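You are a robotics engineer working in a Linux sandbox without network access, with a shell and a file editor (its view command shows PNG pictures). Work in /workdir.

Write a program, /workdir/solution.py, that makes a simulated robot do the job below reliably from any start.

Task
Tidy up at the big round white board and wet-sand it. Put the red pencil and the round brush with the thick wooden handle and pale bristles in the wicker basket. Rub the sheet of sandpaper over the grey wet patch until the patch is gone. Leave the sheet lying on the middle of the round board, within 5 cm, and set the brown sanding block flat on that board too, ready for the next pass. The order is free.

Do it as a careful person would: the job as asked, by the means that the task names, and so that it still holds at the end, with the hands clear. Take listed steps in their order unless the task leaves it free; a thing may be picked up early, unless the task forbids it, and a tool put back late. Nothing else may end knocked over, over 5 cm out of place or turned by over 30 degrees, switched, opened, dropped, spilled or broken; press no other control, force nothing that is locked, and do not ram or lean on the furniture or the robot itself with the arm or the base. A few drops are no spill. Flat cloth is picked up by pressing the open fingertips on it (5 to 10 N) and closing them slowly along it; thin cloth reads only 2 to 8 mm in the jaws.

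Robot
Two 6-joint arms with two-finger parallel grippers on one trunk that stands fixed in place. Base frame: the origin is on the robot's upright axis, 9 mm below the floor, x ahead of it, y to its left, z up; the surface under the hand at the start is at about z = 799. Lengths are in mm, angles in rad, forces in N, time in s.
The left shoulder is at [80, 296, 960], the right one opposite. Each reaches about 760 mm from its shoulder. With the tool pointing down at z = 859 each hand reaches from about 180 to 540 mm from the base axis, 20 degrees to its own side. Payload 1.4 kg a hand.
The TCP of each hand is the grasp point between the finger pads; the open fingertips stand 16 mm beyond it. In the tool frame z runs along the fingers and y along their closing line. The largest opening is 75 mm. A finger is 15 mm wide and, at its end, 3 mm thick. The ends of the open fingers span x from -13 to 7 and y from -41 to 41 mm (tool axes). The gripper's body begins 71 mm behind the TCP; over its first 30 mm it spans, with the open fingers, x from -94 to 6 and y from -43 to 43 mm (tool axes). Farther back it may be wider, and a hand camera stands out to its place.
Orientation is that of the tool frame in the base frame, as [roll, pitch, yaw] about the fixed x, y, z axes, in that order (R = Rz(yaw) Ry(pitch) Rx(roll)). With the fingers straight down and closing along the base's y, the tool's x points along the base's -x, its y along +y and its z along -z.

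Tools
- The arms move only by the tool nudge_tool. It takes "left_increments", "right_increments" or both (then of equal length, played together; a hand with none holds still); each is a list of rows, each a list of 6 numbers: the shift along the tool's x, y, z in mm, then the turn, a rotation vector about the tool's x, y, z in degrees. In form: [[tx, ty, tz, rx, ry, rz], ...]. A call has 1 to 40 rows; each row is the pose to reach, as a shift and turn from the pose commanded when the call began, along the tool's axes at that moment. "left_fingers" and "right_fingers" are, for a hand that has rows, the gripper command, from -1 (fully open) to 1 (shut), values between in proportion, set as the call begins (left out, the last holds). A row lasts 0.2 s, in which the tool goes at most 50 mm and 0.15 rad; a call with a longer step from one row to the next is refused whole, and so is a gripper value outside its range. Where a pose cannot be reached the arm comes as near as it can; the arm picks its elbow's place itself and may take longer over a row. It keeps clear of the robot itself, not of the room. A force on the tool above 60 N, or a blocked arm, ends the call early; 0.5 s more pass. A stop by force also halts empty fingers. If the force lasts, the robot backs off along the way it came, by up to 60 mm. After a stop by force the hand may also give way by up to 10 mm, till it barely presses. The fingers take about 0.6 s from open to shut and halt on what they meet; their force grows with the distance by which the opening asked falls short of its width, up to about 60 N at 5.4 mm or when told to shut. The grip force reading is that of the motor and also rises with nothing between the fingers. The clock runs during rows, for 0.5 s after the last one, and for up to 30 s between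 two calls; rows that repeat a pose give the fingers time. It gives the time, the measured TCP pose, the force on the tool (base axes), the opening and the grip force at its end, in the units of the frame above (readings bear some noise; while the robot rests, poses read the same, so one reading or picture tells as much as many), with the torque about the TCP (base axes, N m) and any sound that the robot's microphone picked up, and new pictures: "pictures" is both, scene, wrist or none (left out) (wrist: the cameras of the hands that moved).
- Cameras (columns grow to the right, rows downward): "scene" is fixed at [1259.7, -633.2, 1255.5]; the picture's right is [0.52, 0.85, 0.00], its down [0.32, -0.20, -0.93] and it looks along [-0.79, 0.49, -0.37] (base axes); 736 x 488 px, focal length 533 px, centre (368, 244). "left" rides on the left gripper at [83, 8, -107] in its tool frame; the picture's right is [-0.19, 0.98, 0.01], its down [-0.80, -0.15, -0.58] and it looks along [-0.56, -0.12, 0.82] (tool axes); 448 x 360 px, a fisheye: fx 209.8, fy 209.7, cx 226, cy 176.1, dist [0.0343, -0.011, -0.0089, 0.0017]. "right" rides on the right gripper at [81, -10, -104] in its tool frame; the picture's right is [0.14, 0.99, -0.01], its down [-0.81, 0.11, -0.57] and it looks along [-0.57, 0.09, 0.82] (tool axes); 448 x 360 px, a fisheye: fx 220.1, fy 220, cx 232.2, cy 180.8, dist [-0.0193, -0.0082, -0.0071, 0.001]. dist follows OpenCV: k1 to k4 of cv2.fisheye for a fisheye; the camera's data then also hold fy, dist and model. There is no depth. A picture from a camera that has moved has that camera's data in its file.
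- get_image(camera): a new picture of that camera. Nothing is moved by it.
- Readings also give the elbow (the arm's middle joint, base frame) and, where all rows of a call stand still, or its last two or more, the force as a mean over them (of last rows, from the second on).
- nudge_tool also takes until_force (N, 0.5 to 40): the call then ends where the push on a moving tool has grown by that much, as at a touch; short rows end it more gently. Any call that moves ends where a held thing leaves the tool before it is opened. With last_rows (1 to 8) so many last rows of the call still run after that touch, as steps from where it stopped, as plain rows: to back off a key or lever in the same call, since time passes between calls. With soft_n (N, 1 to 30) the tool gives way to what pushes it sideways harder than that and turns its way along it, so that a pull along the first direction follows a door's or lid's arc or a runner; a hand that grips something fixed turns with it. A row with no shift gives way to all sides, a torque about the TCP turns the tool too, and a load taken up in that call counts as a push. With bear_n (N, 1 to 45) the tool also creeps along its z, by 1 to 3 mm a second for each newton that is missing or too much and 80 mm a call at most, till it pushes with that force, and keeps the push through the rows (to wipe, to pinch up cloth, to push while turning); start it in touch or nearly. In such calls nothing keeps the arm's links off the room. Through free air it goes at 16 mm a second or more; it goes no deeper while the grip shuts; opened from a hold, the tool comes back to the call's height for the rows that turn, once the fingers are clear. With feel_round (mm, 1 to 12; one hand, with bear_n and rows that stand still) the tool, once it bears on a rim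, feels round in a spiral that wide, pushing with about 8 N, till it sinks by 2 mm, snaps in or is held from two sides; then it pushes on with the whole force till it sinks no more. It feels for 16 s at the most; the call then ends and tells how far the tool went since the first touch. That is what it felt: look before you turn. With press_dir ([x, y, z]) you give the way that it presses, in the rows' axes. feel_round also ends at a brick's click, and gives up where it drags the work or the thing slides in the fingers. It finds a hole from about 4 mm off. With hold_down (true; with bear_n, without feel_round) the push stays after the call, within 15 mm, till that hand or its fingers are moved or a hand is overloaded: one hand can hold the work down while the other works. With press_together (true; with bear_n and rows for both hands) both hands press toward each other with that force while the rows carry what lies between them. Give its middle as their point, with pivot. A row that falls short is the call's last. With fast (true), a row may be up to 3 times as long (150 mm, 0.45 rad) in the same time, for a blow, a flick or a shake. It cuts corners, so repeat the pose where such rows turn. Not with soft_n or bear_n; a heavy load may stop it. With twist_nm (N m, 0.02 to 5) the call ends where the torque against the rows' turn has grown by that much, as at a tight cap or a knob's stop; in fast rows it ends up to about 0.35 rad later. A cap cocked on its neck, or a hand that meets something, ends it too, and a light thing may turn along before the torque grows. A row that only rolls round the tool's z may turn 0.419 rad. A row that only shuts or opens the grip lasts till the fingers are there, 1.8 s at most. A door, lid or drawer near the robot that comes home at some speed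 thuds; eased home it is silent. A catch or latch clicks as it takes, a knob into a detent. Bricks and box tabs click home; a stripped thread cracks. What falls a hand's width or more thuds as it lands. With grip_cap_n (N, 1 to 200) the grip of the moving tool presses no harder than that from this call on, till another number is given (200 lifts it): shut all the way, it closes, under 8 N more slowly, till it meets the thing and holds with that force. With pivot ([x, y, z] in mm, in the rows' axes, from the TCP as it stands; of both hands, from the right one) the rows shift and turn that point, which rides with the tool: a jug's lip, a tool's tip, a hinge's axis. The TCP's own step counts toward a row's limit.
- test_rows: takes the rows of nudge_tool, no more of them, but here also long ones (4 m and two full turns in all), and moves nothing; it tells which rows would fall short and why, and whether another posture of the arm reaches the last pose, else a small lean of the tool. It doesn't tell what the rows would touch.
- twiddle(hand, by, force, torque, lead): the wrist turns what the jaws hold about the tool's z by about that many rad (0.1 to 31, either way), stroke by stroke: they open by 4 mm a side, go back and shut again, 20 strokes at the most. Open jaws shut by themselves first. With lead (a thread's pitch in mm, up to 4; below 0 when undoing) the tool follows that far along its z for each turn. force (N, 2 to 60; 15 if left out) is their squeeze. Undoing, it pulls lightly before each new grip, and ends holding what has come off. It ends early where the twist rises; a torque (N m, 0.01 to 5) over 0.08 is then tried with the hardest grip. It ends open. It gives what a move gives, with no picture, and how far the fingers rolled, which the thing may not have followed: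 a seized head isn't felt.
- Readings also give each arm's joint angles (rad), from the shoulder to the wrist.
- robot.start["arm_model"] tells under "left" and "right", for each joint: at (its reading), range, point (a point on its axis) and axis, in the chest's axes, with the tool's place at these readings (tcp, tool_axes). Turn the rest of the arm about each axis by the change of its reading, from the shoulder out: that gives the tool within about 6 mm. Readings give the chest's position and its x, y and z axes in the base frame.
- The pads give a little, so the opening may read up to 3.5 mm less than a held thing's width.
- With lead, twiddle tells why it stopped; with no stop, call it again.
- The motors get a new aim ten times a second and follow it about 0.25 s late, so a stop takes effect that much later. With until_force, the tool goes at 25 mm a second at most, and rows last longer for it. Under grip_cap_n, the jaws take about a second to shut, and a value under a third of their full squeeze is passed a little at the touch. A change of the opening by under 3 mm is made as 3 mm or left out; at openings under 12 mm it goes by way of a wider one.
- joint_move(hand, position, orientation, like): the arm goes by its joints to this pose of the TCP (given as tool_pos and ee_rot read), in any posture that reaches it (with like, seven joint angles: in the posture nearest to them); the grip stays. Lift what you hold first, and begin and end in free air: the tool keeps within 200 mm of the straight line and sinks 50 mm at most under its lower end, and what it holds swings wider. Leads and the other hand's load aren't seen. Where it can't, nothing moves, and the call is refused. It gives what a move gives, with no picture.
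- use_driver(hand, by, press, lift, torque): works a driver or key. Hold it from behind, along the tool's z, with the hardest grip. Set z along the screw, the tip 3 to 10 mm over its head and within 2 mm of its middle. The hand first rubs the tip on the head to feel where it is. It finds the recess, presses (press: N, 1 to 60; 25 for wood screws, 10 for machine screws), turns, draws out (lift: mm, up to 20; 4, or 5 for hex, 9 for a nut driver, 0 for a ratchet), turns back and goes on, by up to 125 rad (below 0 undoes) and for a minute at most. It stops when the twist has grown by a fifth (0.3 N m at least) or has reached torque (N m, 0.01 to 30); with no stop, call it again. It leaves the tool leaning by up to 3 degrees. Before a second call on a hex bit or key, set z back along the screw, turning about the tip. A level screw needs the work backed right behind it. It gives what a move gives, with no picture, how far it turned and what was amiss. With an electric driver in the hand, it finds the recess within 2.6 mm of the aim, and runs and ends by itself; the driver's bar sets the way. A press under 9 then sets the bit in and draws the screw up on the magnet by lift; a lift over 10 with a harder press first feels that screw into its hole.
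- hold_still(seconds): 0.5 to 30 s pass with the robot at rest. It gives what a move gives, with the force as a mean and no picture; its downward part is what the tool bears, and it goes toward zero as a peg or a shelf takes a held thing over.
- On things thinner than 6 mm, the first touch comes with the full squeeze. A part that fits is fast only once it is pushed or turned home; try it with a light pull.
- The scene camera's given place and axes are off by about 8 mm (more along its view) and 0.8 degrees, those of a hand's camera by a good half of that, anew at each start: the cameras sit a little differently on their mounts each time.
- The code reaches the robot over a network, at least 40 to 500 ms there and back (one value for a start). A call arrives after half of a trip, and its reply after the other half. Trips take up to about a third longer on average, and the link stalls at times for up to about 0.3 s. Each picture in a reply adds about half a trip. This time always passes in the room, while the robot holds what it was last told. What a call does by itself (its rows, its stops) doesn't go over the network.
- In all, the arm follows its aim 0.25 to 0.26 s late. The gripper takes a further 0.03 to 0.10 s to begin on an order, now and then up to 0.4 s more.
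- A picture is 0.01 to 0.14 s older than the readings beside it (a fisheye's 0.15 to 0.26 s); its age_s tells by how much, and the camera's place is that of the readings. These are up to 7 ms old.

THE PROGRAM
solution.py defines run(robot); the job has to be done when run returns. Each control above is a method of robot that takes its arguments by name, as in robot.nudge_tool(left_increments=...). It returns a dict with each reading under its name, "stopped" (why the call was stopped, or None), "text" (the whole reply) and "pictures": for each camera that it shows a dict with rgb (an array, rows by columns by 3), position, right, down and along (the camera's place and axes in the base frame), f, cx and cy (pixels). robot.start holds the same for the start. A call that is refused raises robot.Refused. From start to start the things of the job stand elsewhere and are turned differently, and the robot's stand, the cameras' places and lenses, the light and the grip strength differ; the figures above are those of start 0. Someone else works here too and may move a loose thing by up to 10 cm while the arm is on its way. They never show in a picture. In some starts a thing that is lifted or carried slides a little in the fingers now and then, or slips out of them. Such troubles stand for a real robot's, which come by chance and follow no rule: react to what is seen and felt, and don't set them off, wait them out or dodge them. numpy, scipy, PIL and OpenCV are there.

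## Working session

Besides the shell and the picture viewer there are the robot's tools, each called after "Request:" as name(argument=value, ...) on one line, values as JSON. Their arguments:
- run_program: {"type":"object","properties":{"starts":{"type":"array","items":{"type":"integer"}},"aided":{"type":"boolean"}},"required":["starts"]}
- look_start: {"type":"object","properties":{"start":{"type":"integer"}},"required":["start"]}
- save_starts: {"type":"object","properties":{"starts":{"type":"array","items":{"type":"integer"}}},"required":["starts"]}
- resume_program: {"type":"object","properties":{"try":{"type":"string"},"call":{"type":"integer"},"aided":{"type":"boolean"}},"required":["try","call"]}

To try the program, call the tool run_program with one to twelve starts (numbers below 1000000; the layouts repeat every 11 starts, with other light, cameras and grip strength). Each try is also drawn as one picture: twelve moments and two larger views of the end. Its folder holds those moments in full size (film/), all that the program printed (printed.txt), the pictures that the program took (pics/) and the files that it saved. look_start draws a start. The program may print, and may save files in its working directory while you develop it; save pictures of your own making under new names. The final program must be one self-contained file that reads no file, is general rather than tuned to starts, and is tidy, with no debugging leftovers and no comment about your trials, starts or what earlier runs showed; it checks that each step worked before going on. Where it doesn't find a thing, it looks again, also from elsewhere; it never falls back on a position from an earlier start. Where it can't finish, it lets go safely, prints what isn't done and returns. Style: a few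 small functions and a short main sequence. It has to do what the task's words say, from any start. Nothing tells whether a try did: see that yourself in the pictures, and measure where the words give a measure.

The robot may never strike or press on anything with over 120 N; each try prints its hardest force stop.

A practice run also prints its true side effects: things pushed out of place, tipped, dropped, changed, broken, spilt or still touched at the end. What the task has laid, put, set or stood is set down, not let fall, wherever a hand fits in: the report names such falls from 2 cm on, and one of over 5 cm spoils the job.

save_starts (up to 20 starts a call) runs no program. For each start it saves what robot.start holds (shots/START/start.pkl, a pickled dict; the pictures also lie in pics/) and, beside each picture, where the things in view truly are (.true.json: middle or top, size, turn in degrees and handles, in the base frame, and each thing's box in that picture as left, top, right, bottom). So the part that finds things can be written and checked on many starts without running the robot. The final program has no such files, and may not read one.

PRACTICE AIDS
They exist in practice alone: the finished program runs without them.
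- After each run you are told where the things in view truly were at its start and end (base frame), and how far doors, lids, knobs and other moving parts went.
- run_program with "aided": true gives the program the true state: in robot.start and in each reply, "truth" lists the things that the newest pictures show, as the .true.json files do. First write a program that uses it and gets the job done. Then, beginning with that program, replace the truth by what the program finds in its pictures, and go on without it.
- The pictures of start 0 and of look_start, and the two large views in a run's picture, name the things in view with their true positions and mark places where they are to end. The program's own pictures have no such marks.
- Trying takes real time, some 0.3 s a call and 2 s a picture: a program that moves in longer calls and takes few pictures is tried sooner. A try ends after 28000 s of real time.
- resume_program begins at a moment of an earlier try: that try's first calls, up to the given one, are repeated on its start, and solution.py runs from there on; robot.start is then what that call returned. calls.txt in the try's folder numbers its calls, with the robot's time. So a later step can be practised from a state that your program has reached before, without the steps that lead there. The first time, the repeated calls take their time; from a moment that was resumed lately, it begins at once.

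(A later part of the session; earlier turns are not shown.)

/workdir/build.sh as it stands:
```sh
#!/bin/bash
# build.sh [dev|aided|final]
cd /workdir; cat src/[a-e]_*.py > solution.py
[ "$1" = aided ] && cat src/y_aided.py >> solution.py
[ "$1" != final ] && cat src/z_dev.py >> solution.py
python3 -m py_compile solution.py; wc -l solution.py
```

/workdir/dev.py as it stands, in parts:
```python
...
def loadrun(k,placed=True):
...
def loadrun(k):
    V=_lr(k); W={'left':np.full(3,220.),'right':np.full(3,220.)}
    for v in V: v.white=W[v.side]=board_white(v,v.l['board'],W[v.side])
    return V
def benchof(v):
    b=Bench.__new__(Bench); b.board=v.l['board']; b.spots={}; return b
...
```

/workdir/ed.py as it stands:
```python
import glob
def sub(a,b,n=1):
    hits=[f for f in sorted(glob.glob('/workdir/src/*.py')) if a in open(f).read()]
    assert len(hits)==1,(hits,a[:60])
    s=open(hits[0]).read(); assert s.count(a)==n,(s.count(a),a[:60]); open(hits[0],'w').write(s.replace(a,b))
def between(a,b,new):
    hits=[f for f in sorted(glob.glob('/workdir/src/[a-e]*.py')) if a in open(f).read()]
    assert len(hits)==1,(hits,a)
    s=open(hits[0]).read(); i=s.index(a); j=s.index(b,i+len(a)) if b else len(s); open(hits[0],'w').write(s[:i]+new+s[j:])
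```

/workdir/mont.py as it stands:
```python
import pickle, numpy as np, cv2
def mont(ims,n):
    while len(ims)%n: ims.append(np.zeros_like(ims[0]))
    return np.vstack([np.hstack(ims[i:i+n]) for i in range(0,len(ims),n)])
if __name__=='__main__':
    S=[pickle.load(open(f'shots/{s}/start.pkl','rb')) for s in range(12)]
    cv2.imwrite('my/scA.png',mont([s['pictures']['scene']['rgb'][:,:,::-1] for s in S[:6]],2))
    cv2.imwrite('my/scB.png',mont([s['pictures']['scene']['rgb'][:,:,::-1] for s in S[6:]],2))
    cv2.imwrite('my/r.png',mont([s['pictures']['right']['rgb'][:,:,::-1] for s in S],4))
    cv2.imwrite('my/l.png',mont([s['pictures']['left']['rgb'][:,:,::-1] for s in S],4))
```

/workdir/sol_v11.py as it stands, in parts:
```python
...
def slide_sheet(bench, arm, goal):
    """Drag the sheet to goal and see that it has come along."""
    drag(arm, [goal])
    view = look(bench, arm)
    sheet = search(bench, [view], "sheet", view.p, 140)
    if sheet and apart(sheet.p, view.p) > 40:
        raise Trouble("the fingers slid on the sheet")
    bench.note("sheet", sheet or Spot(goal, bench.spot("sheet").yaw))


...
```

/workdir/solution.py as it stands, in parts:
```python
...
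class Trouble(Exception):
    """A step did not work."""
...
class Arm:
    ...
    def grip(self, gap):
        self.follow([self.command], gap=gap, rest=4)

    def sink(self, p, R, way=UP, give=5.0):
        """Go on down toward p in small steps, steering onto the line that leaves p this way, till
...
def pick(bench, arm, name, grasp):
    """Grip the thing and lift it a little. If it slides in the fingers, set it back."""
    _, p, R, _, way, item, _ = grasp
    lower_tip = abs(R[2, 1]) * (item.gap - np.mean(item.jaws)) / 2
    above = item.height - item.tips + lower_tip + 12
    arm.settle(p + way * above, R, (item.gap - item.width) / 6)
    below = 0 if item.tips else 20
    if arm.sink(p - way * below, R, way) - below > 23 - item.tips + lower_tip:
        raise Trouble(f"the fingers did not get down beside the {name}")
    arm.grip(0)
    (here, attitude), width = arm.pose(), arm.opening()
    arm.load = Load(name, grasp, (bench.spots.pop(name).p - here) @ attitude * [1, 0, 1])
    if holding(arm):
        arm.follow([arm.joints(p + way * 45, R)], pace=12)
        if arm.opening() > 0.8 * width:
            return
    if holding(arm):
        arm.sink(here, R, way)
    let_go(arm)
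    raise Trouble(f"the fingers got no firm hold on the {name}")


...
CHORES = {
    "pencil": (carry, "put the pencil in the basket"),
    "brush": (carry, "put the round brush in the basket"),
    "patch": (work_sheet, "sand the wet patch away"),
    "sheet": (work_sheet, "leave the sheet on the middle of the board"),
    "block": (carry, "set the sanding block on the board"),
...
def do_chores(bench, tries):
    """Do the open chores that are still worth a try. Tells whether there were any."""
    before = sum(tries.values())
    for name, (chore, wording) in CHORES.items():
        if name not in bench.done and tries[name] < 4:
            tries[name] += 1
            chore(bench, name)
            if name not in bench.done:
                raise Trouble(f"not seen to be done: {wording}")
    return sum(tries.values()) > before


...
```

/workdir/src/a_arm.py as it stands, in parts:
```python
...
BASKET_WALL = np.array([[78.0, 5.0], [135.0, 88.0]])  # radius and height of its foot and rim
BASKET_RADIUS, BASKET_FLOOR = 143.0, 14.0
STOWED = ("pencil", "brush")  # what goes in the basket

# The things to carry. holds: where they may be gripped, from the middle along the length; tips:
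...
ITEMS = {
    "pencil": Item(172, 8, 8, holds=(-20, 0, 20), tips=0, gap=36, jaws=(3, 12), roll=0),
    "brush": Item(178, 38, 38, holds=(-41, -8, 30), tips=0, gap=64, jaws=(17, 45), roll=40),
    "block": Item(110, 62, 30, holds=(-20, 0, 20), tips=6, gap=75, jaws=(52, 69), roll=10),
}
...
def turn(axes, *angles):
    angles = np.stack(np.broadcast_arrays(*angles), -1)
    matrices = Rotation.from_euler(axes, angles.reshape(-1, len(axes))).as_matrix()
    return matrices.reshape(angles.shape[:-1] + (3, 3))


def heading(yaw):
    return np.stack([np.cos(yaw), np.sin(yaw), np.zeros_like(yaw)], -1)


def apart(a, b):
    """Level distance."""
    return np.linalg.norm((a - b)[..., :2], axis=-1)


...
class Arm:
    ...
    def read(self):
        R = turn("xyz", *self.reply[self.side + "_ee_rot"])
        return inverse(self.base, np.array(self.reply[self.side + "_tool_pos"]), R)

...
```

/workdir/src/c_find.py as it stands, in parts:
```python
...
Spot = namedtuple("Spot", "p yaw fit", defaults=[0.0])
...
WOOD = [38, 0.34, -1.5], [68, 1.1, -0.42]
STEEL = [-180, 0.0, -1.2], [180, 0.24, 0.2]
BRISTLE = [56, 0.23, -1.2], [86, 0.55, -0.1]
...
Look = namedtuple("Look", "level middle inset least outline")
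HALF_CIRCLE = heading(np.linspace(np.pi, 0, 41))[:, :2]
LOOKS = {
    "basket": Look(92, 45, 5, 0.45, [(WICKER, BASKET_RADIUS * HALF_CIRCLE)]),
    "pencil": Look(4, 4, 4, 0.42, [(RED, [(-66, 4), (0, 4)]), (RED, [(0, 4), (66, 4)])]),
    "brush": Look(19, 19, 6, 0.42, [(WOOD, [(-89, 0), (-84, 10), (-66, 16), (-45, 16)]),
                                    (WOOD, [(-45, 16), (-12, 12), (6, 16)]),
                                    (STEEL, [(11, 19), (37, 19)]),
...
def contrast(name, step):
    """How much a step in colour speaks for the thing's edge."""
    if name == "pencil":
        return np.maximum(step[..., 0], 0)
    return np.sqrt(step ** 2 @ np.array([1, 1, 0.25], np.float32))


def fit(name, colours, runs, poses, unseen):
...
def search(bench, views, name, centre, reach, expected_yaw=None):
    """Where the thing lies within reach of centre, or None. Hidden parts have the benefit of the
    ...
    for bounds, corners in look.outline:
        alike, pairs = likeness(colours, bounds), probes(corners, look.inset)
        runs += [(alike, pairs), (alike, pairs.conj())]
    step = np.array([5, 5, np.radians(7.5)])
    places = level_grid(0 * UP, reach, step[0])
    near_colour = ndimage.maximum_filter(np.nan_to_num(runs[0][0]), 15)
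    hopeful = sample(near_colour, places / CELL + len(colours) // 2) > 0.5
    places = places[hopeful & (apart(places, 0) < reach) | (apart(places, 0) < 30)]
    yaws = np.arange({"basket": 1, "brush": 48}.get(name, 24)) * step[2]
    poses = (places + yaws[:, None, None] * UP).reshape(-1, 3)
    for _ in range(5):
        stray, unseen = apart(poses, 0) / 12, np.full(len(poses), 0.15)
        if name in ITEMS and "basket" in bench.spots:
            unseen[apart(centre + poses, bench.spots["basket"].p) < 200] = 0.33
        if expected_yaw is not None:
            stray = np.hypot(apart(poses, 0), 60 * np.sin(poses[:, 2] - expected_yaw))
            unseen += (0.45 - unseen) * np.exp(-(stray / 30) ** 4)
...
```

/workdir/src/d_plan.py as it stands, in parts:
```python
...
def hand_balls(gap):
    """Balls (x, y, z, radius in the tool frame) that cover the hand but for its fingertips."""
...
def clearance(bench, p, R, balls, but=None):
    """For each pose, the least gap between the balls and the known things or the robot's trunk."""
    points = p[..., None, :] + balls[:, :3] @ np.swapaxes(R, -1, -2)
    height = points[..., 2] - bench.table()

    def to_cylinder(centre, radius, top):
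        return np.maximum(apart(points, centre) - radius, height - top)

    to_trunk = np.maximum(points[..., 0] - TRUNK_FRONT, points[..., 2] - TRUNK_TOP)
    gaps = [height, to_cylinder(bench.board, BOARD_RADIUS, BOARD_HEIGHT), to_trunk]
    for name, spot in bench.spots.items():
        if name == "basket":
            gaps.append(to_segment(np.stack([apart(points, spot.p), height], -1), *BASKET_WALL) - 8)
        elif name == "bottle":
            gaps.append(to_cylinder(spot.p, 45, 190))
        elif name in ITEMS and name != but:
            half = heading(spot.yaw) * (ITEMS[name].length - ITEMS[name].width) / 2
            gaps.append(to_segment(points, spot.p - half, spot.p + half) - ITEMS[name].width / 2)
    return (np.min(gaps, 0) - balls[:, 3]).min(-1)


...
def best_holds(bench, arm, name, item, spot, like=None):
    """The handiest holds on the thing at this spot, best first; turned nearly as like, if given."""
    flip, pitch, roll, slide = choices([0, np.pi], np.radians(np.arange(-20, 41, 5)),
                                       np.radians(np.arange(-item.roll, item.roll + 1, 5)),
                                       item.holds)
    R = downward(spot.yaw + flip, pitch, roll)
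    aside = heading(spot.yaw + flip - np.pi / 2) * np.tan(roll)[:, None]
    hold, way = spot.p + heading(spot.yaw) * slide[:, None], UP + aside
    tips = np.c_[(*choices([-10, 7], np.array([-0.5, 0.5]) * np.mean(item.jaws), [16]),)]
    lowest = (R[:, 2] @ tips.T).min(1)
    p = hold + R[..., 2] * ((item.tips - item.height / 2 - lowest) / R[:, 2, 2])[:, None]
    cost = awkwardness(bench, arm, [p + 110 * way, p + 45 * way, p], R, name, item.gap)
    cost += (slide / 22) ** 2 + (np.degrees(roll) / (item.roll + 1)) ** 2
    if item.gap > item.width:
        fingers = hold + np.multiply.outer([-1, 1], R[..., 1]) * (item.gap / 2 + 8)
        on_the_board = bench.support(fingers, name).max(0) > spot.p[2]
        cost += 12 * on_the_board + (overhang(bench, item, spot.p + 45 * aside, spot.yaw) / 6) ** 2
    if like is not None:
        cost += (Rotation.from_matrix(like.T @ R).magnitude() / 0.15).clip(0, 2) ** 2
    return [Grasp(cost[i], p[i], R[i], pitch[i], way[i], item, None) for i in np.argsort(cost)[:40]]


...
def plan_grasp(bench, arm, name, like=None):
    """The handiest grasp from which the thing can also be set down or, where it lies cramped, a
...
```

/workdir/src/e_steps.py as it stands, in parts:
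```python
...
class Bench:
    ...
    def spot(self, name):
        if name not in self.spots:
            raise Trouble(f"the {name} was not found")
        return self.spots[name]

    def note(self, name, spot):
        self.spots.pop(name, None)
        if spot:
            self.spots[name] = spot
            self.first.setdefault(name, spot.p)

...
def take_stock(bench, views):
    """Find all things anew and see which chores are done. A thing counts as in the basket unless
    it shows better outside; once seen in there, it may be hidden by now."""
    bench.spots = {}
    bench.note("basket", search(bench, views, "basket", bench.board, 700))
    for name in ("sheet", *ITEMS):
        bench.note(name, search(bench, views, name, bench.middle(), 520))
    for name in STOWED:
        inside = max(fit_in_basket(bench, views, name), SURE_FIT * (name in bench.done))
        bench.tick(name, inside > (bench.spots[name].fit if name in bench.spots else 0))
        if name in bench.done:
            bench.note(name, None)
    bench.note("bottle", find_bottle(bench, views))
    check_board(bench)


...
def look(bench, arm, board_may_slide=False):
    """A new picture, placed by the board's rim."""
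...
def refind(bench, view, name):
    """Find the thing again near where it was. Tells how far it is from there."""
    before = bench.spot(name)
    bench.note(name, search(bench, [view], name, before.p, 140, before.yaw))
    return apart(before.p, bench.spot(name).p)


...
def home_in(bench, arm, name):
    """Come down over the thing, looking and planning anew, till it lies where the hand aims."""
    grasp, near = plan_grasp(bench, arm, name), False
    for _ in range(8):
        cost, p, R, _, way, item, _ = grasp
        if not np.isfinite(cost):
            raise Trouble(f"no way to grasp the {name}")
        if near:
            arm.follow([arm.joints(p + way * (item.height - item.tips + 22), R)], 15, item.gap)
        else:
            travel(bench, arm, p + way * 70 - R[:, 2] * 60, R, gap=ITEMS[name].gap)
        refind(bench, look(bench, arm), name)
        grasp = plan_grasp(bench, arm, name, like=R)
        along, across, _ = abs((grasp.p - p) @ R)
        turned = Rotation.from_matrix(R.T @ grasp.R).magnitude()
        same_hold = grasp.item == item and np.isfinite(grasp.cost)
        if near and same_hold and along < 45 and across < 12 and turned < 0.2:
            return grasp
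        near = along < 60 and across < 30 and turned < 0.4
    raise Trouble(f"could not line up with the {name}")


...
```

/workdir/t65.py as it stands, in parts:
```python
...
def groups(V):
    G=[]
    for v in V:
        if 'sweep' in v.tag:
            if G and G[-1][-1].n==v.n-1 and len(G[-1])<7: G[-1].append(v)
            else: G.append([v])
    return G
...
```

View /workdir/my/a.png

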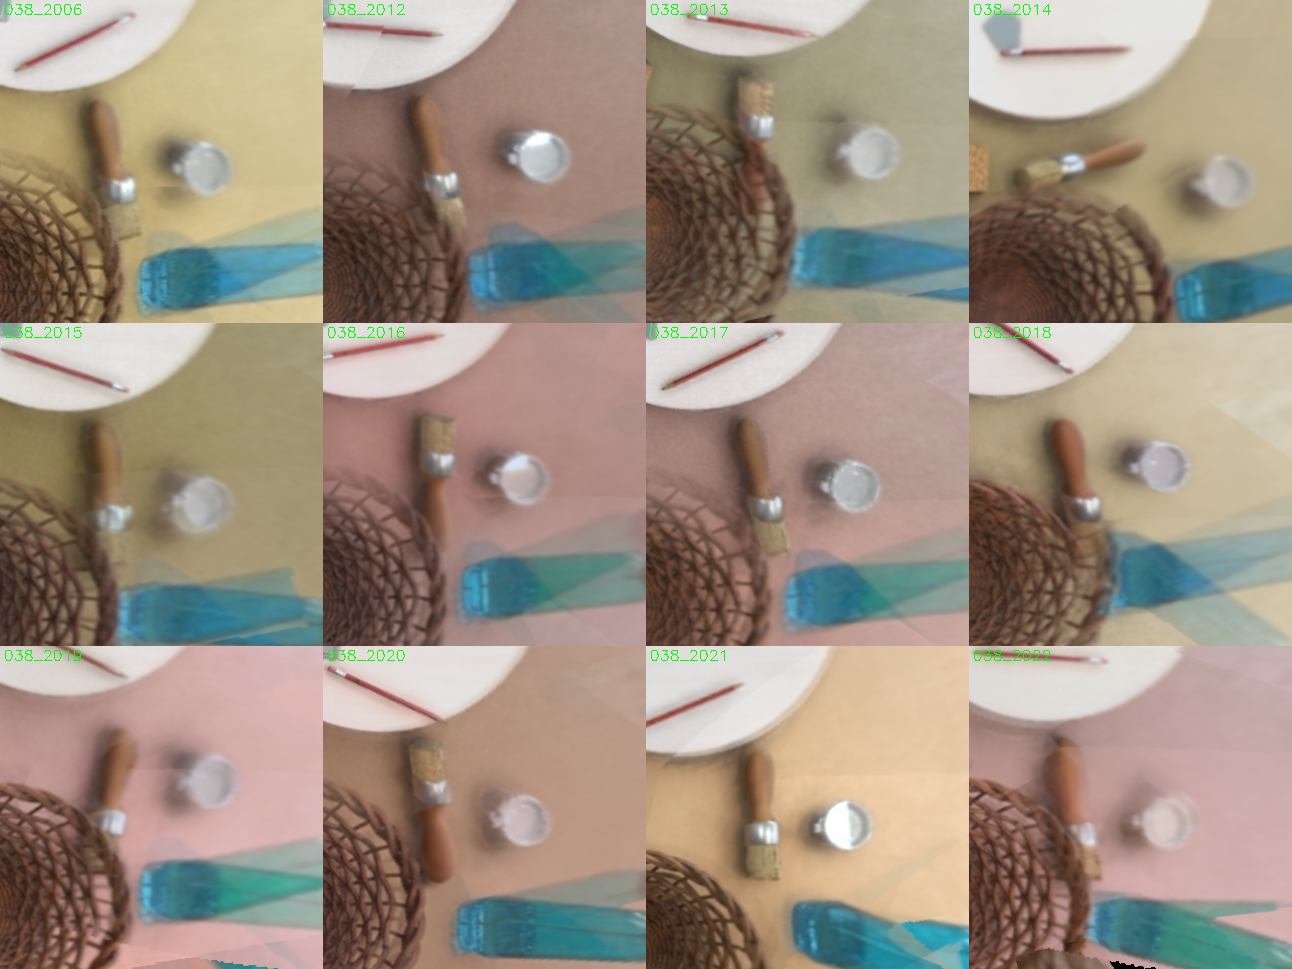

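```bash
cd /workdir && cat > e3.py <<'EOF'
from ed import *
sub("BASKET_RADIUS, BASKET_FLOOR = 143.0, 14.0\n", "BASKET_RADIUS, BASKET_FLOOR = 143.0, 14.0\nCUP_RADIUS, CUP_HEIGHT = 33.0, 35.0\n")
sub('STEEL = [-180, 0.0, -1.2], [180, 0.24, 0.2]', 'GREY = [-180, 0.0, -1.2], [180, 0.24, 0.2]')
sub('(STEEL, ', '(GREY, ')
sub('''    "pencil": Look(4,''', '''    "cup": Look(CUP_HEIGHT, 17, 7, 0.45, [(GREY, CUP_RADIUS * HALF_CIRCLE[::4])]),
    "pencil": Look(4,''')
sub('{"basket": 1, "brush": 48}', '{"basket": 1, "cup": 1, "brush": 48}')
EOF
python3 e3.py; cat > t73.py <<'EOF'
exec(open('t65.py').read().split("def one(d)")[0])
def one(d):
    k=d[5:8]+'_'+d.split('start')[1]; V=loadrun(k); out=open(d+'/out.txt').read(); res=[]
    for m in re.finditer(r'# search (brush|block|pencil) v(\d+) reach 140 fit \S+ \[(.*?)\]',out):
        v=V[int(m[2])]
        if 'home_in' not in v.tag: continue
        b=benchof(v); b.spots={'basket':Spot(*v.l['spots']['basket'])}; c=np.array(m[3].split(),float); ST['mask']=None
        t=time.time(); s=search(b,[v],'cup',c,150); t=time.time()-t; f=ST['m']; f2=0
        if s: ST['mask']=s.p-c; search(b,[v],'cup',c,150); f2=ST['m']
        res.append((k,m[1],v.n,f,f2,s.p[:2] if s else None,t))
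    return res
if __name__=='__main__':
    R=sum(Pool(2).map(one,sorted(sum([glob.glob('runs/%03d_start*'%int(a)) for a in sys.argv[1:]],[]))),[])
    np.set_printoptions(precision=2)
    for n in ITEMS: print(n,np.percentile([r[3] for r in R if r[1]==n],[0,5,25,50,75,95,100]),max(r[4] for r in R if r[1]==n))
    print('time',max(r[6] for r in R)); last=None
    for r in R:
        if r[1]=='brush' or r[5] is not None:
            if last!=r[:2]: print('\n',*r[:2],end=': ')
            last=r[:2]; print('v%d %.2f'%r[2:4],r[5].round() if r[5] is not None else None,end=' | ')
EOF
python3 t73.py 31 32 34 38
```

```text
pencil [0.42 0.44 0.47 0.48 0.5  0.53 0.58] 0.48438498
brush [0.35 0.47 0.59 0.68 0.71 0.75 0.8 ] 0.61377466
block [0.29 0.32 0.36 0.4  0.43 0.5  0.53] 0.50992167
time 0.05409097671508789

 031_160 pencil: v7 0.50 [ 471. -134.] | v8 0.51 [ 472. -142.] | 
 031_160 brush: v11 0.74 [701.  18.] | v12 0.74 [701.  19.] | 
 031_160 block: v46 0.50 [190.  69.] | 
 031_162 pencil: v7 0.47 [ 482. -363.] | v8 0.45 [ 437. -358.] | 
 031_162 brush: v11 0.71 [ 667. -230.] | v12 0.68 [ 675. -228.] | 
 031_163 pencil: v8 0.48 [493. -72.] | 
 031_163 brush: v11 0.62 [723. 105.] | v12 0.71 [726. 112.] | v13 0.71 [726. 114.] | 
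 031_164 pencil: v7 0.48 [ 481. -181.] | v8 0.48 [ 442. -184.] | 
 031_164 brush: v11 0.62 [687. -46.] | v12 0.35 None | v13 0.40 None | v14 0.39 None | v15 0.56 [687. -36.] | v16 0.56 [626.  -3.] | 
 031_164 block: v36 0.50 [ 300. -152.] | v37 0.48 [ 232. -215.] | 
 031_165 pencil: v7 0.47 [ 468. -111.] | v8 0.47 [ 475. -114.] | 
 031_165 brush: v11 0.66 [694.  55.] | v20 0.67 [692.  56.] | v21 0.67 [692.  50.] | 
 031_165 block: v45 0.53 [ 348. -107.] | v46 0.50 [ 342. -105.] | 
 031_166 pencil: v7 0.53 [ 472. -455.] | v8 0.58 [ 472. -452.] | 
 031_166 brush: v11 0.55 [ 473. -484.] | v12 0.56 [ 485. -483.] | 
 031_167 pencil: v7 0.50 [ 483. -135.] | v8 0.49 [ 497. -140.] | 
 031_167 brush: v11 0.70 [723.  38.] | v12 0.70 [718.  42.] | 
 031_168 pencil: v7 0.49 [ 403. -180.] | v8 0.50 [ 454. -182.] | 
 031_168 brush: v11 0.62 [650. -33.] | v12 0.51 [658. -35.] | 
 031_169 pencil: v7 0.47 [ 501. -161.] | v8 0.46 [ 484. -163.] | 
 031_169 brush: v11 0.67 [679. -26.] | v12 0.62 [690. -26.] | 
 031_169 block: v34 0.51 [ 320. -142.] | v35 0.46 [ 309. -138.] | 
 031_170 pencil: v7 0.49 [ 500. -205.] | 
 031_170 brush: v11 0.70 [703. -68.] | v12 0.57 [640.  97.] | v13 0.55 [643. 106.] | v14 0.57 [642. 106.] | v15 0.57 [644. 102.] | 
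 031_171 pencil: v7 0.53 [ 469. -133.] | v8 0.54 [ 471. -140.] | 
 031_171 brush: v11 0.80 [700.  18.] | v12 0.79 [700.  17.] | 
 031_171 block: v45 0.52 [188.  70.] | 
 032_164 pencil: v7 0.47 [ 483. -181.] | v8 0.48 [ 442. -184.] | 
 032_164 brush: v11 0.63 [681. -45.] | v12 0.58 [690. -39.] | 
 032_164 block: v36 0.50 [ 294. -151.] | v37 0.48 [ 234. -219.] | 
 032_172 pencil: v7 0.51 [ 440. -116.] | v8 0.49 [ 422. -130.] | 
 032_172 brush: v11 0.72 [662.  35.] | v12 0.70 [663.  34.] | 
 032_172 block: v36 0.47 [178.   9.] | v37 0.49 [ 297. -112.] | 
 032_173 pencil: v7 0.51 [ 469. -357.] | v8 0.49 [ 446. -359.] | 
 032_173 brush: v11 0.77 [ 667. -231.] | v12 0.75 [ 669. -228.] | 
 032_174 pencil: v7 0.46 [484. -72.] | v8 0.49 [503. -72.] | 
 032_174 brush: v11 0.65 [724. 109.] | v12 0.74 [722. 117.] | 
 032_175 pencil: v7 0.46 [ 476. -180.] | v8 0.46 [ 440. -184.] | 
 032_175 brush: v11 0.58 [690. -45.] | v12 0.50 [694. -44.] | 
 032_175 block: v35 0.49 [ 297. -152.] | v36 0.46 [ 266. -146.] | 
 032_176 pencil: v7 0.48 [ 476. -109.] | v8 0.47 [ 484. -109.] | 
 032_176 brush: v11 0.69 [695.  52.] | v12 0.66 [703.  58.] | 
 032_177 pencil: v7 0.53 [ 475. -458.] | v8 0.53 [ 475. -451.] | 
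 032_177 brush: v11 0.54 [ 467. -483.] | v12 0.54 [ 485. -485.] | 
 032_178 pencil: v7 0.49 [ 488. -132.] | v8 0.51 [ 494. -141.] | 
 032_178 brush: v11 0.71 [721.  39.] | v12 0.69 [733.  44.] | 
 032_179 pencil: v7 0.49 [ 469. -177.] | v8 0.50 [ 412. -185.] | v9 0.49 [ 363. -199.] | 
 032_179 brush: v12 0.71 [649. -29.] | v13 0.74 [645. -33.] | v14 0.73 [645. -34.] | 
 032_180 pencil: v7 0.48 [ 506. -162.] | v8 0.47 [ 476. -160.] | 
 032_180 brush: v11 0.68 [675. -29.] | v12 0.66 [675. -29.] | 
 032_181 pencil: v7 0.47 [ 500. -204.] | v8 0.50 [ 362. -198.] | v9 0.46 [ 350. -206.] | 
 032_181 brush: v12 0.68 [704. -71.] | v13 0.66 [704. -70.] | v21 0.68 [704. -69.] | v22 0.61 [705. -71.] | 
 034_2006 pencil: v7 0.48 [ 499. -158.] | v8 0.48 [ 483. -161.] | 
 034_2006 brush: v11 0.74 [674. -28.] | v12 0.72 [673. -27.] | 
 034_2009 pencil: v7 0.47 [ 430. -121.] | v8 0.47 [ 416. -132.] | 
 034_2009 brush: v11 0.66 [662.  30.] | v12 0.64 [665.  26.] | v20 0.54 [673.  34.] | v21 0.46 [690.  89.] | v29 0.48 [668.  40.] | v30 0.45 None | 
 038_2006 pencil: v7 0.49 [ 500. -158.] | v8 0.47 [ 483. -161.] | 
 038_2006 brush: v11 0.74 [674. -28.] | v12 0.72 [675. -27.] | 
 038_2012 pencil: v7 0.49 [ 484. -182.] | v8 0.50 [ 428. -185.] | 
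 038_2012 brush: v11 0.71 [693. -46.] | v12 0.70 [693. -45.] | 
 038_2013 pencil: v7 0.47 [ 471. -108.] | v8 0.49 [ 488. -110.] | 
 038_2013 brush: v11 0.66 [695.  57.] | v12 0.65 [697.  58.] | 
 038_2013 block: v31 0.47 [261. -80.] | 
 038_2014 pencil: v8 0.48 [ 442. -562.] | 
 038_2014 brush: v11 0.51 [ 479. -482.] | v12 0.56 [ 492. -478.] | 
 038_2015 pencil: v7 0.55 [ 494. -131.] | v8 0.52 [ 505. -136.] | 
 038_2015 brush: v11 0.74 [725.  37.] | v12 0.72 [722.  41.] | 
 038_2016 pencil: v7 0.48 [ 466. -175.] | v8 0.50 [ 414. -182.] | 
 038_2016 brush: v11 0.72 [644. -31.] | v12 0.72 [644. -36.] | v13 0.71 [645. -38.] | v21 0.71 [652. -31.] | v22 0.64 [646. -32.] | v30 0.66 [706. -17.] | v31 0.62 [705. -17.] | 
 038_2017 pencil: v7 0.48 [ 505. -161.] | 
 038_2017 brush: v20 0.72 [671. -28.] | v21 0.69 [673. -24.] | v29 0.72 [679. -26.] | v30 0.70 [680. -21.] | v38 0.70 [719.  -4.] | v39 0.67 [724.   3.] | 
 038_2018 pencil: v7 0.47 [ 508. -207.] | 
 038_2018 brush: v11 0.70 [703. -70.] | v12 0.70 [701. -71.] | v20 0.69 [703. -70.] | v21 0.58 [703. -71.] | 
 038_2019 pencil: v7 0.49 [ 467. -135.] | v8 0.49 [ 469. -144.] | 
 038_2019 brush: v11 0.68 [703.  18.] | v12 0.67 [704.  24.] | 
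 038_2019 block: v31 0.48 [190.  61.] | 
 038_2020 pencil: v7 0.49 [ 431. -120.] | v8 0.46 [ 437. -130.] | 
 038_2020 brush: v11 0.73 [665.  34.] | v12 0.71 [661.  38.] | 
 038_2021 pencil: v7 0.48 [ 489. -367.] | v8 0.47 [ 439. -359.] | 
 038_2021 brush: v11 0.77 [ 668. -230.] | v12 0.76 [ 669. -229.] | 
 038_2022 pencil: v8 0.47 [514. -71.] | 
 038_2022 brush: v11 0.64 [728. 106.] | v12 0.49 [726. 110.] | 
 038_2022 block: v34 0.48 [ 314. -132.] | v35 0.46 [ 321. -130.] | 
```

```bash
cd /workdir && cat > t74.py <<'EOF'
exec(open('t65.py').read().split("def one(d)")[0])
H=HALF_CIRCLE
PALE=[-180,0,-0.75],[180,0.14,0.3]
VAR=[Look(35,17,7,0.0,[(GREY,33*H[::4])]),
     Look(35,17,7,0.0,[(GREY,33*H[:21:4]),(GREY,33*H[20::4])]),
     Look(35,17,7,0.0,[(PALE,33*H[:21:4]),(PALE,33*H[20::4])]),
     Look(35,17,11,0.0,[(PALE,33*H[:21:4]),(PALE,33*H[20::4])])]
def one(d):
    k=d[5:8]+'_'+d.split('start')[1]; V=loadrun(k); res=[]
    for g in groups(V)[:-1]:
        b=benchof(g[-1]); sp=V[g[-1].n+1].l['spots']
        if 'brush' not in sp: continue
        b.spots={'basket':Spot(*sp['basket'])}; out=[]; at=[]; c=sp['brush'][0]
        for L in VAR:
            LOOKS['cup']=L; ST['mask']=None; s=search(b,g,'cup',c,250); out.append(ST['m']); ST['mask']=s.p-c; s2=search(b,g,'cup',c,250); out.append(ST['m'])
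        res.append((k,g[0].n,np.array(out),(s.p-b.board)[:2].round(),(s2.p-b.board)[:2].round()))
    return res
if __name__=='__main__':
    R=sum(Pool(2).map(one,sorted(sum([glob.glob('runs/%03d_start*'%int(a)) for a in sys.argv[1:]],[]))),[])
    np.set_printoptions(precision=2)
    print(np.percentile([r[2] for r in R],[0,5,50,95,100],0))
    for r in R: print(*r)
EOF
python3 t74.py 31 32 34 38
```

```text
[[0.52 0.41 0.51 0.38 0.51 0.27 0.55 0.34]
 [0.58 0.42 0.57 0.41 0.57 0.33 0.61 0.42]
 [0.62 0.47 0.62 0.46 0.62 0.42 0.67 0.48]
 [0.72 0.56 0.72 0.55 0.72 0.51 0.77 0.59]
 [0.74 0.62 0.74 0.61 0.74 0.55 0.77 0.63]]
031_160 0 [0.67 0.47 0.67 0.45 0.67 0.45 0.72 0.51] [184. 340.] [308. 432.]
031_162 0 [0.66 0.5  0.65 0.49 0.62 0.44 0.72 0.51] [214. 325.] [ 20. 204.]
031_163 0 [0.59 0.43 0.59 0.42 0.59 0.37 0.64 0.42] [152. 357.] [-95. 173.]
031_164 0 [0.61 0.42 0.61 0.42 0.61 0.42 0.65 0.46] [224. 318.] [ 31. 198.]
031_165 0 [0.57 0.47 0.57 0.46 0.57 0.41 0.6  0.48] [160. 354.] [-71. 182.]
031_165 13 [0.62 0.52 0.61 0.52 0.61 0.49 0.63 0.59] [157. 356.] [262. 441.]
031_166 0 [0.63 0.46 0.62 0.46 0.62 0.41 0.67 0.53] [222. 319.] [-80. 135.]
031_167 0 [0.57 0.46 0.57 0.46 0.57 0.41 0.67 0.47] [172. 350.] [-30. 198.]
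031_168 0 [0.7  0.47 0.7  0.46 0.7  0.44 0.74 0.49] [195. 336.] [  2. 207.]
031_169 0 [0.62 0.44 0.62 0.44 0.62 0.41 0.66 0.47] [202. 331.] [-28. 202.]
031_170 0 [0.65 0.47 0.65 0.44 0.65 0.44 0.69 0.49] [208. 322.] [  8. 202.]
031_171 0 [0.72 0.49 0.72 0.47 0.72 0.46 0.77 0.52] [185. 339.] [-44. 195.]
032_164 0 [0.61 0.42 0.6  0.42 0.6  0.42 0.65 0.46] [223. 318.] [ 30. 198.]
032_172 0 [0.64 0.55 0.64 0.55 0.64 0.49 0.69 0.6 ] [178. 345.] [301. 435.]
032_173 0 [0.73 0.48 0.73 0.48 0.73 0.42 0.77 0.48] [215. 325.] [-11. 204.]
032_174 0 [0.61 0.46 0.61 0.38 0.61 0.38 0.66 0.43] [150. 355.] [-82. 174.]
032_175 0 [0.61 0.48 0.61 0.47 0.6  0.39 0.65 0.45] [227. 321.] [ 52. 200.]
032_176 0 [0.65 0.45 0.65 0.45 0.65 0.43 0.7  0.48] [161. 353.] [-63. 186.]
032_177 0 [0.59 0.47 0.58 0.46 0.58 0.41 0.62 0.46] [223. 318.] [-19. 208.]
032_178 0 [0.6  0.47 0.6  0.47 0.6  0.44 0.66 0.48] [172. 348.] [-36. 193.]
032_179 0 [0.7  0.48 0.7  0.46 0.7  0.45 0.73 0.49] [192. 333.] [ 14. 200.]
032_180 0 [0.62 0.44 0.62 0.44 0.62 0.4  0.67 0.5 ] [203. 331.] [333. 407.]
032_181 0 [0.62 0.46 0.62 0.44 0.62 0.42 0.67 0.47] [209. 323.] [ 27. 202.]
032_181 14 [0.65 0.44 0.65 0.44 0.65 0.33 0.68 0.41] [209. 321.] [257. 507.]
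034_2006 0 [0.69 0.45 0.69 0.45 0.69 0.41 0.74 0.48] [202. 329.] [-27. 200.]
034_2009 0 [0.58 0.44 0.58 0.44 0.58 0.4  0.61 0.54] [179. 344.] [304. 432.]
034_2009 13 [0.58 0.56 0.58 0.56 0.58 0.55 0.61 0.63] [181. 340.] [351. 475.]
034_2009 22 [0.58 0.53 0.57 0.53 0.53 0.52 0.58 0.54] [ 22. 693.] [177. 343.]
038_2006 0 [0.68 0.45 0.68 0.44 0.68 0.41 0.73 0.48] [203. 329.] [-27. 197.]
038_2012 0 [0.72 0.45 0.72 0.45 0.72 0.45 0.76 0.5 ] [225. 316.] [ 35. 198.]
038_2013 0 [0.59 0.44 0.59 0.44 0.59 0.42 0.64 0.47] [160. 353.] [-60. 186.]
038_2014 0 [0.61 0.41 0.61 0.41 0.61 0.41 0.66 0.49] [223. 317.] [-79. 141.]
038_2015 0 [0.6  0.47 0.6  0.46 0.6  0.44 0.69 0.49] [171. 350.] [-33. 195.]
038_2016 0 [0.68 0.47 0.68 0.46 0.68 0.44 0.71 0.5 ] [193. 334.] [ 15. 199.]
038_2016 14 [0.65 0.42 0.65 0.41 0.65 0.27 0.67 0.34] [196. 331.] [ 41. 187.]
038_2016 23 [0.61 0.59 0.61 0.59 0.61 0.48 0.64 0.48] [255. 351.] [223. 533.]
038_2016 39 [0.61 0.49 0.61 0.46 0.6  0.31 0.64 0.46] [373. 409.] [276. 419.]
038_2016 69 [0.62 0.62 0.62 0.61 0.62 0.55 0.67 0.57] [375. 412.] [338. 497.]
038_2017 0 [0.66 0.46 0.66 0.45 0.66 0.41 0.71 0.49] [203. 329.] [-23. 196.]
038_2017 9 [0.67 0.44 0.67 0.43 0.67 0.32 0.7  0.39] [200. 328.] [131. 121.]
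038_2017 22 [0.62 0.52 0.62 0.51 0.62 0.39 0.67 0.48] [202. 331.] [240. 532.]
038_2017 31 [0.61 0.53 0.61 0.53 0.61 0.36 0.66 0.49] [241. 352.] [356. 487.]
038_2018 0 [0.63 0.44 0.63 0.43 0.63 0.4  0.67 0.48] [212. 322.] [247. 516.]
038_2018 13 [0.65 0.45 0.65 0.44 0.65 0.35 0.68 0.47] [215. 320.] [158. 415.]
038_2019 0 [0.59 0.52 0.58 0.52 0.58 0.42 0.64 0.52] [184. 338.] [315. 433.]
038_2020 0 [0.66 0.54 0.65 0.54 0.65 0.42 0.7  0.6 ] [179. 344.] [300. 434.]
038_2021 0 [0.74 0.48 0.74 0.47 0.74 0.46 0.77 0.49] [216. 324.] [ 12. 207.]
038_2022 0 [0.52 0.45 0.51 0.44 0.51 0.38 0.55 0.49] [154. 356.] [257. 481.]
```

```bash
cd /workdir && cat > e4.py <<'EOF'
from ed import *
sub('''        return np.maximum(step[..., 0], 0)
''','''        return np.maximum(step[..., 0], 0)
    if name == "cup":
        return np.maximum(step @ np.array([-0.5, -1, 0.4], np.float32) - 0.05, 0)
''')
sub('''Look(CUP_HEIGHT, 17, 7, 0.45, [(GREY, CUP_RADIUS * HALF_CIRCLE[::4])]),''','''Look(CUP_HEIGHT, 17, 10, 0.45, [(GREY, CUP_RADIUS * HALF_CIRCLE[:21:4]),
                                           (GREY, CUP_RADIUS * HALF_CIRCLE[20::4])]),''')
EOF
python3 e4.py; sed -i 's/^VAR=\[Look(35,17,7,0.0,\[(GREY,33\*H\[::4\])\]),/VAR=[Look(35,17,10,0.0,[(GREY,33*H[i:i+11:5]) for i in (0,10,20,30)]),/' t74.py; python3 t74.py 31 32 34 38 | awk 'NR<=5 || /2009|2016|2022|165/'; python3 t73.py 31 32 34 38 | head -4
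```

```text
[[0.37 0.03 0.41 0.16 0.41 0.08 0.4  0.14]
 [0.5  0.08 0.5  0.18 0.5  0.13 0.51 0.2 ]
 [0.65 0.17 0.59 0.35 0.59 0.33 0.67 0.38]
 [0.78 0.38 0.72 0.43 0.72 0.41 0.79 0.46]
 [0.79 0.48 0.75 0.47 0.75 0.43 0.8  0.48]]
031_165 0 [0.55 0.21 0.52 0.27 0.52 0.27 0.55 0.29] [161. 354.] [-13. 194.]
031_165 13 [0.59 0.15 0.59 0.2  0.59 0.09 0.59 0.23] [156. 355.] [ 81. 272.]
034_2009 0 [0.51 0.15 0.52 0.31 0.52 0.28 0.53 0.36] [178. 345.] [-39. 194.]
034_2009 13 [0.55 0.16 0.52 0.2  0.52 0.2  0.56 0.22] [180. 341.] [ 21. 667.]
034_2009 22 [0.37 0.26 0.42 0.34 0.42 0.17 0.4  0.2 ] [172. 340.] [ 17. 681.]
038_2016 0 [0.71 0.15 0.67 0.41 0.67 0.39 0.72 0.45] [193. 333.] [ 15. 199.]
038_2016 14 [0.62 0.15 0.59 0.17 0.59 0.08 0.63 0.14] [196. 331.] [311. 461.]
038_2016 23 [0.61 0.42 0.58 0.42 0.58 0.36 0.62 0.35] [256. 351.] [344. 479.]
038_2016 39 [0.62 0.15 0.59 0.18 0.58 0.13 0.63 0.2 ] [372. 410.] [297. 436.]
038_2016 69 [0.67 0.48 0.62 0.47 0.62 0.38 0.69 0.42] [375. 412.] [346. 493.]
038_2022 0 [0.47 0.15 0.41 0.34 0.41 0.34 0.49 0.38] [156. 356.] [-95. 173.]
pencil [0.25 0.31 0.36 0.4  0.44 0.49 0.51] 0.48707378
brush [0.2  0.27 0.56 0.67 0.73 0.78 0.83] 0.38053283
block [0.15 0.22 0.27 0.29 0.3  0.41 0.48] 0.46377707
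time 0.06993579864501953
```

```bash
cd /workdir && cat > e5.py <<'EOF'
from ed import *
sub('''Look(CUP_HEIGHT, 17, 10, 0.45, [(GREY, CUP_RADIUS * HALF_CIRCLE[:21:4]),
                                           (GREY, CUP_RADIUS * HALF_CIRCLE[20::4])]),''','''Look(CUP_HEIGHT, 17, 10, 0.33, [(GREY, CUP_RADIUS * HALF_CIRCLE[i:i + 11:5])
                                           for i in (0, 10, 20, 30)]),''')
EOF
python3 e5.py; python3 t73.py 31 32 34 38
```

```text
pencil [0.   0.15 0.23 0.26 0.29 0.36 0.44] 0.23712787
brush [0.17 0.2  0.56 0.67 0.73 0.78 0.83] 0.34109864
block [0.11 0.19 0.26 0.28 0.3  0.32 0.38] 0.35487303
time 0.08835649490356445

 031_160 brush: v11 0.77 [699.  21.] | v12 0.76 [699.  20.] | 
 031_162 brush: v11 0.69 [ 664. -231.] | v12 0.65 [ 676. -225.] | 
 031_163 brush: v11 0.63 [720. 107.] | v12 0.74 [724. 115.] | v13 0.72 [725. 118.] | 
 031_164 brush: v11 0.59 [680. -43.] | v12 0.22 None | v13 0.23 None | v14 0.20 None | v15 0.47 [689. -34.] | v16 0.49 [692. -33.] | 
 031_165 brush: v11 0.63 [694.  51.] | v20 0.68 [689.  57.] | v21 0.66 [687.  51.] | 
 031_166 brush: v11 0.17 None | v12 0.20 None | 
 031_167 brush: v11 0.73 [721.  42.] | v12 0.71 [727.  47.] | 
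 031_168 pencil: v7 0.35 [ 484. -177.] | v8 0.37 [ 456. -179.] | 
 031_168 brush: v11 0.61 [646. -32.] | v12 0.48 [663. -32.] | 
 031_169 brush: v11 0.70 [677. -27.] | v12 0.64 [680. -22.] | 
 031_170 brush: v11 0.73 [702. -66.] | v12 0.63 [702. -59.] | v13 0.44 [706. -53.] | v14 0.22 None | v15 0.19 None | 
 031_171 brush: v11 0.83 [699.  19.] | v12 0.82 [700.  19.] | 
 032_164 brush: v11 0.62 [679. -44.] | v12 0.49 [693. -39.] | 
 032_172 brush: v11 0.74 [658.  38.] | v12 0.70 [670.  30.] | 
 032_172 block: v36 0.35 [177.  -7.] | 
 032_173 pencil: v8 0.35 [ 459. -358.] | 
 032_173 brush: v11 0.80 [ 668. -226.] | v12 0.78 [ 674. -223.] | 
 032_174 brush: v11 0.63 [721. 108.] | v12 0.75 [722. 122.] | 
 032_175 brush: v11 0.48 [687. -46.] | v12 0.29 None | 
 032_176 brush: v11 0.74 [695.  53.] | v12 0.70 [695.  56.] | 
 032_177 brush: v11 0.21 None | v12 0.22 None | 
 032_178 brush: v11 0.71 [720.  41.] | v12 0.68 [736.  45.] | 
 032_179 pencil: v8 0.44 [ 432. -180.] | v9 0.36 [ 413. -182.] | 
 032_179 brush: v12 0.72 [649. -27.] | v13 0.75 [643. -30.] | v14 0.73 [643. -31.] | 
 032_180 pencil: v8 0.34 [ 516. -157.] | 
 032_180 brush: v11 0.70 [673. -26.] | v12 0.63 [682. -33.] | 
 032_181 brush: v12 0.70 [702. -68.] | v13 0.65 [704. -68.] | v21 0.71 [701. -70.] | v22 0.59 [704. -69.] | 
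 034_2006 brush: v11 0.75 [672. -26.] | v12 0.70 [674. -25.] | 
 034_2009 brush: v11 0.62 [659.  34.] | v12 0.57 [669.  23.] | v20 0.47 [670.  40.] | v21 0.32 None | v29 0.41 [673.  37.] | v30 0.25 None | 
 038_2006 brush: v11 0.76 [673. -25.] | v12 0.69 [675. -23.] | 
 038_2012 brush: v11 0.76 [688. -46.] | v12 0.74 [688. -45.] | 
 038_2013 brush: v11 0.67 [693.  62.] | v12 0.65 [706.  62.] | 
 038_2014 brush: v11 0.17 None | v12 0.18 None | 
 038_2014 block: v36 0.38 [ 345. -564.] | 
 038_2015 brush: v11 0.78 [723.  41.] | v12 0.76 [722.  37.] | 
 038_2015 block: v34 0.35 [ 254. -124.] | v35 0.37 [258. -83.] | 
 038_2016 pencil: v8 0.34 [ 442. -174.] | 
 038_2016 brush: v11 0.74 [643. -29.] | v12 0.75 [642. -35.] | v13 0.72 [642. -36.] | v21 0.67 [645. -29.] | v22 0.58 [644. -26.] | v30 0.64 [711. -18.] | v31 0.55 [712. -19.] | 
 038_2017 brush: v20 0.72 [669. -29.] | v21 0.67 [680. -29.] | v29 0.76 [677. -25.] | v30 0.74 [679. -20.] | v38 0.70 [720.   2.] | v39 0.68 [723.   5.] | 
 038_2018 brush: v11 0.67 [700. -68.] | v12 0.62 [700. -67.] | v20 0.63 [710. -74.] | v21 0.48 [707. -76.] | 
 038_2019 brush: v11 0.67 [703.  21.] | v12 0.64 [702.  28.] | 
 038_2020 brush: v11 0.76 [663.  37.] | v12 0.73 [660.  43.] | 
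 038_2021 pencil: v7 0.40 [ 483. -356.] | v8 0.36 [ 456. -358.] | 
 038_2021 brush: v11 0.78 [ 666. -227.] | v12 0.77 [ 675. -224.] | 
 038_2022 brush: v11 0.68 [719. 106.] | v12 0.44 [728. 109.] | 
```

```bash
cd /workdir && cat > e6.py <<'EOF'
from ed import *
sub("Look(CUP_HEIGHT, 17, 10, 0.33,", "Look(CUP_HEIGHT, 17, 10, 0.46,")
sub('''    for name in ("sheet", *ITEMS):
        bench.note(name, search(''','''    for name in ("sheet", "cup", *ITEMS):
        bench.note(name, search(''')
sub('''        refind(bench, look(bench, arm), name)
        grasp = plan_grasp(bench, arm, name, like=R)
''','''        view = look(bench, arm)
        refind(bench, view, name)
        bench.note("cup", search(bench, [view], "cup", p, 150) or bench.spots.get("cup"))
        grasp = plan_grasp(bench, arm, name, like=R)
''')
sub('''            gaps.append(to_cylinder(spot.p, 45, 190))
''','''            gaps.append(to_cylinder(spot.p, 45, 190))
        elif name == "cup":
            gaps.append(to_cylinder(spot.p, CUP_RADIUS, CUP_HEIGHT))
''')
sub('''    if item.gap > item.width:
        fingers = hold + np.multiply.outer([-1, 1], R[..., 1]) * (item.gap / 2 + 8)
''','''    fingers = hold + np.multiply.outer([-1, 1], R[..., 1]) * (item.gap / 2 + 8)
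    if "cup" in bench.spots:
        to_cup = apart(fingers, bench.spots["cup"].p).min(0) - CUP_RADIUS
        cost += (np.maximum(20 - to_cup, 0) / 4) ** 2
    if item.gap > item.width:
''')
EOF
python3 e6.py; cat > t75.py <<'EOF'
exec(open('dev.py').read())
def show(b,a,g,s):
    sl=(g.p-s.p)@heading(s.yaw)
    return '%s cost %.1f slide %.0f pitch %.0f roll %.0f flip %d draw %s room %.0f'%(a.side[0],g.cost,sl,np.degrees(g.pitch),np.degrees(np.arctan(apart(g.way,0))),g.R[:,0]@heading(s.yaw)>0,g.draw,clearance(b,g.p,g.R,hand_balls(g.item.gap),but='brush'))
for k,n in (('38_2016',21),('38_2016',30),('38_2017',29),('38_2017',38),('38_2018',20),('34_2009',20),('34_2009',29),('32_181',21)):
    V=loadrun(k); v=V[n]; b=benchof(v); b.spots={n:Spot(*s) for n,s in v.l['spots'].items() if n!='patch'}; b.first={n:s.p for n,s in b.spots.items()}
    refind(b,v,'brush'); s=b.spots['brush']; b.note('cup',search(b,[v],'cup',s.p,150)); print(k,n,s.p,round(np.degrees(s.yaw)),'cup',b.spots.get('cup') and ((b.spots['cup'].p-s.p)@turn('Z',s.yaw))[:2])
    for a in (V[2].arm,V[0].arm):
        g=plan_grasp(b,a,'brush'); print('   ',show(b,a,g,s),'| direct',show(b,a,best_holds(b,a,'brush',ITEMS['brush'],s)[0],s))
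EOF
python3 t75.py
```

```text
38_2016 21 [603.1 -24.4 810.1] 279 cup [11.2 40.9]
    r cost 9.8 slide -41 pitch 5 roll 30 flip 0 draw None room 6 | direct r cost 9.6 slide -42 pitch 10 roll 30 flip 0 draw None room 9
    l cost 8.1 slide -42 pitch 15 roll 25 flip 0 draw None room 9 | direct l cost 7.5 slide -42 pitch 15 roll 25 flip 0 draw None room 9
38_2016 30 [642.7 -12.5 807.4] 298 cup [36.3 58.6]
    r cost 6.7 slide -9 pitch 10 roll 35 flip 0 draw None room 6 | direct r cost 6.5 slide -9 pitch 10 roll 35 flip 0 draw None room 6
    l cost 11.6 slide -43 pitch 20 roll 35 flip 0 draw None room 6 | direct l cost 10.1 slide -11 pitch 25 roll 40 flip 0 draw None room 3
38_2017 29 [635.5 -13.  806.9] 97 cup [-17.2 -40.1]
    r cost 11.9 slide 30 pitch 5 roll 35 flip 1 draw None room 5 | direct r cost 9.8 slide 27 pitch 30 roll 30 flip 0 draw None room 9
    l cost 11.2 slide 31 pitch 15 roll 35 flip 1 draw None room 5 | direct l cost 10.3 slide 31 pitch 15 roll 35 flip 1 draw None room 5
38_2017 38 [671.5  -6.2 807.8] 91 cup [  7.  -48.9]
    r cost 12.0 slide -43 pitch 20 roll 35 flip 0 draw None room 6 | direct r cost 10.6 slide -43 pitch 20 roll 35 flip 0 draw None room 6
    l cost 42.9 slide -39 pitch -15 roll 40 flip 0 draw None room -6 | direct l cost 42.3 slide -39 pitch -15 roll 40 flip 0 draw None room -6
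38_2018 20 [ 631.7 -101.9  814.4] 60 cup [ 63.3 -53.3]
    r cost 5.3 slide -9 pitch 15 roll 25 flip 0 draw None room 12 | direct r cost 2.7 slide -9 pitch 25 roll 15 flip 0 draw None room 14
    l cost inf slide -39 pitch -20 roll 40 flip 0 draw None room -7 | direct l cost inf slide -39 pitch -20 roll 40 flip 0 draw None room -7
34_2009 20 [590.8 138.  814.7] 270 cup [98.8 78.3]
    r cost 17.4 slide 34 pitch 40 roll 35 flip 1 draw None room 4 | direct r cost 12.1 slide 34 pitch 40 roll 35 flip 1 draw None room 4
    l cost 5.8 slide 30 pitch 5 roll 25 flip 0 draw None room 8 | direct l cost 4.3 slide 30 pitch 0 roll 20 flip 0 draw None room 9
34_2009 29 [588.  149.6 811. ] 270 cup None
    r cost 19.1 slide 33 pitch 40 roll 30 flip 1 draw None room 2 | direct r cost 13.7 slide 33 pitch 40 roll 30 flip 1 draw None room 2
    l cost 6.2 slide 30 pitch 5 roll 25 flip 0 draw None room 7 | direct l cost 4.7 slide 30 pitch 0 roll 20 flip 0 draw None room 8
32_181 21 [628.7 -75.5 816.7] 76 cup [ 23.  -68.7]
    r cost 6.1 slide -42 pitch 15 roll 20 flip 0 draw None room 15 | direct r cost 5.4 slide -42 pitch 15 roll 20 flip 0 draw None room 15
    l cost 14.5 slide -6 pitch 20 roll 40 flip 1 draw None room 3 | direct l cost 11.2 slide -6 pitch 20 roll 40 flip 1 draw None room 3
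```

```bash
cd /workdir && cat > e7.py <<'EOF'
from ed import *
sub('''        raise Trouble(f"the fingers did not get down beside the {name}")
''','''        raise Trouble(f"the fingers did not get down beside the {name}")
    if lower_tip > 2:  # leaning fingers get deeper once they are nearly shut
        arm.grip(item.width + 3)
        arm.sink(p - way * below, R, way)
''')
sub("tries[name] < 4", "tries[name] < 5")
EOF
python3 e7.py; cat > only.sh <<'EOF'
#!/bin/bash
# dev build that does only the named chores
cd /workdir; bash build.sh dev; echo "CHORES = {k: v for k, v in CHORES.items() if k in '$1'.split(',')}" >> solution.py
EOF
bash only.sh brush
```

```text
1247 solution.py
```

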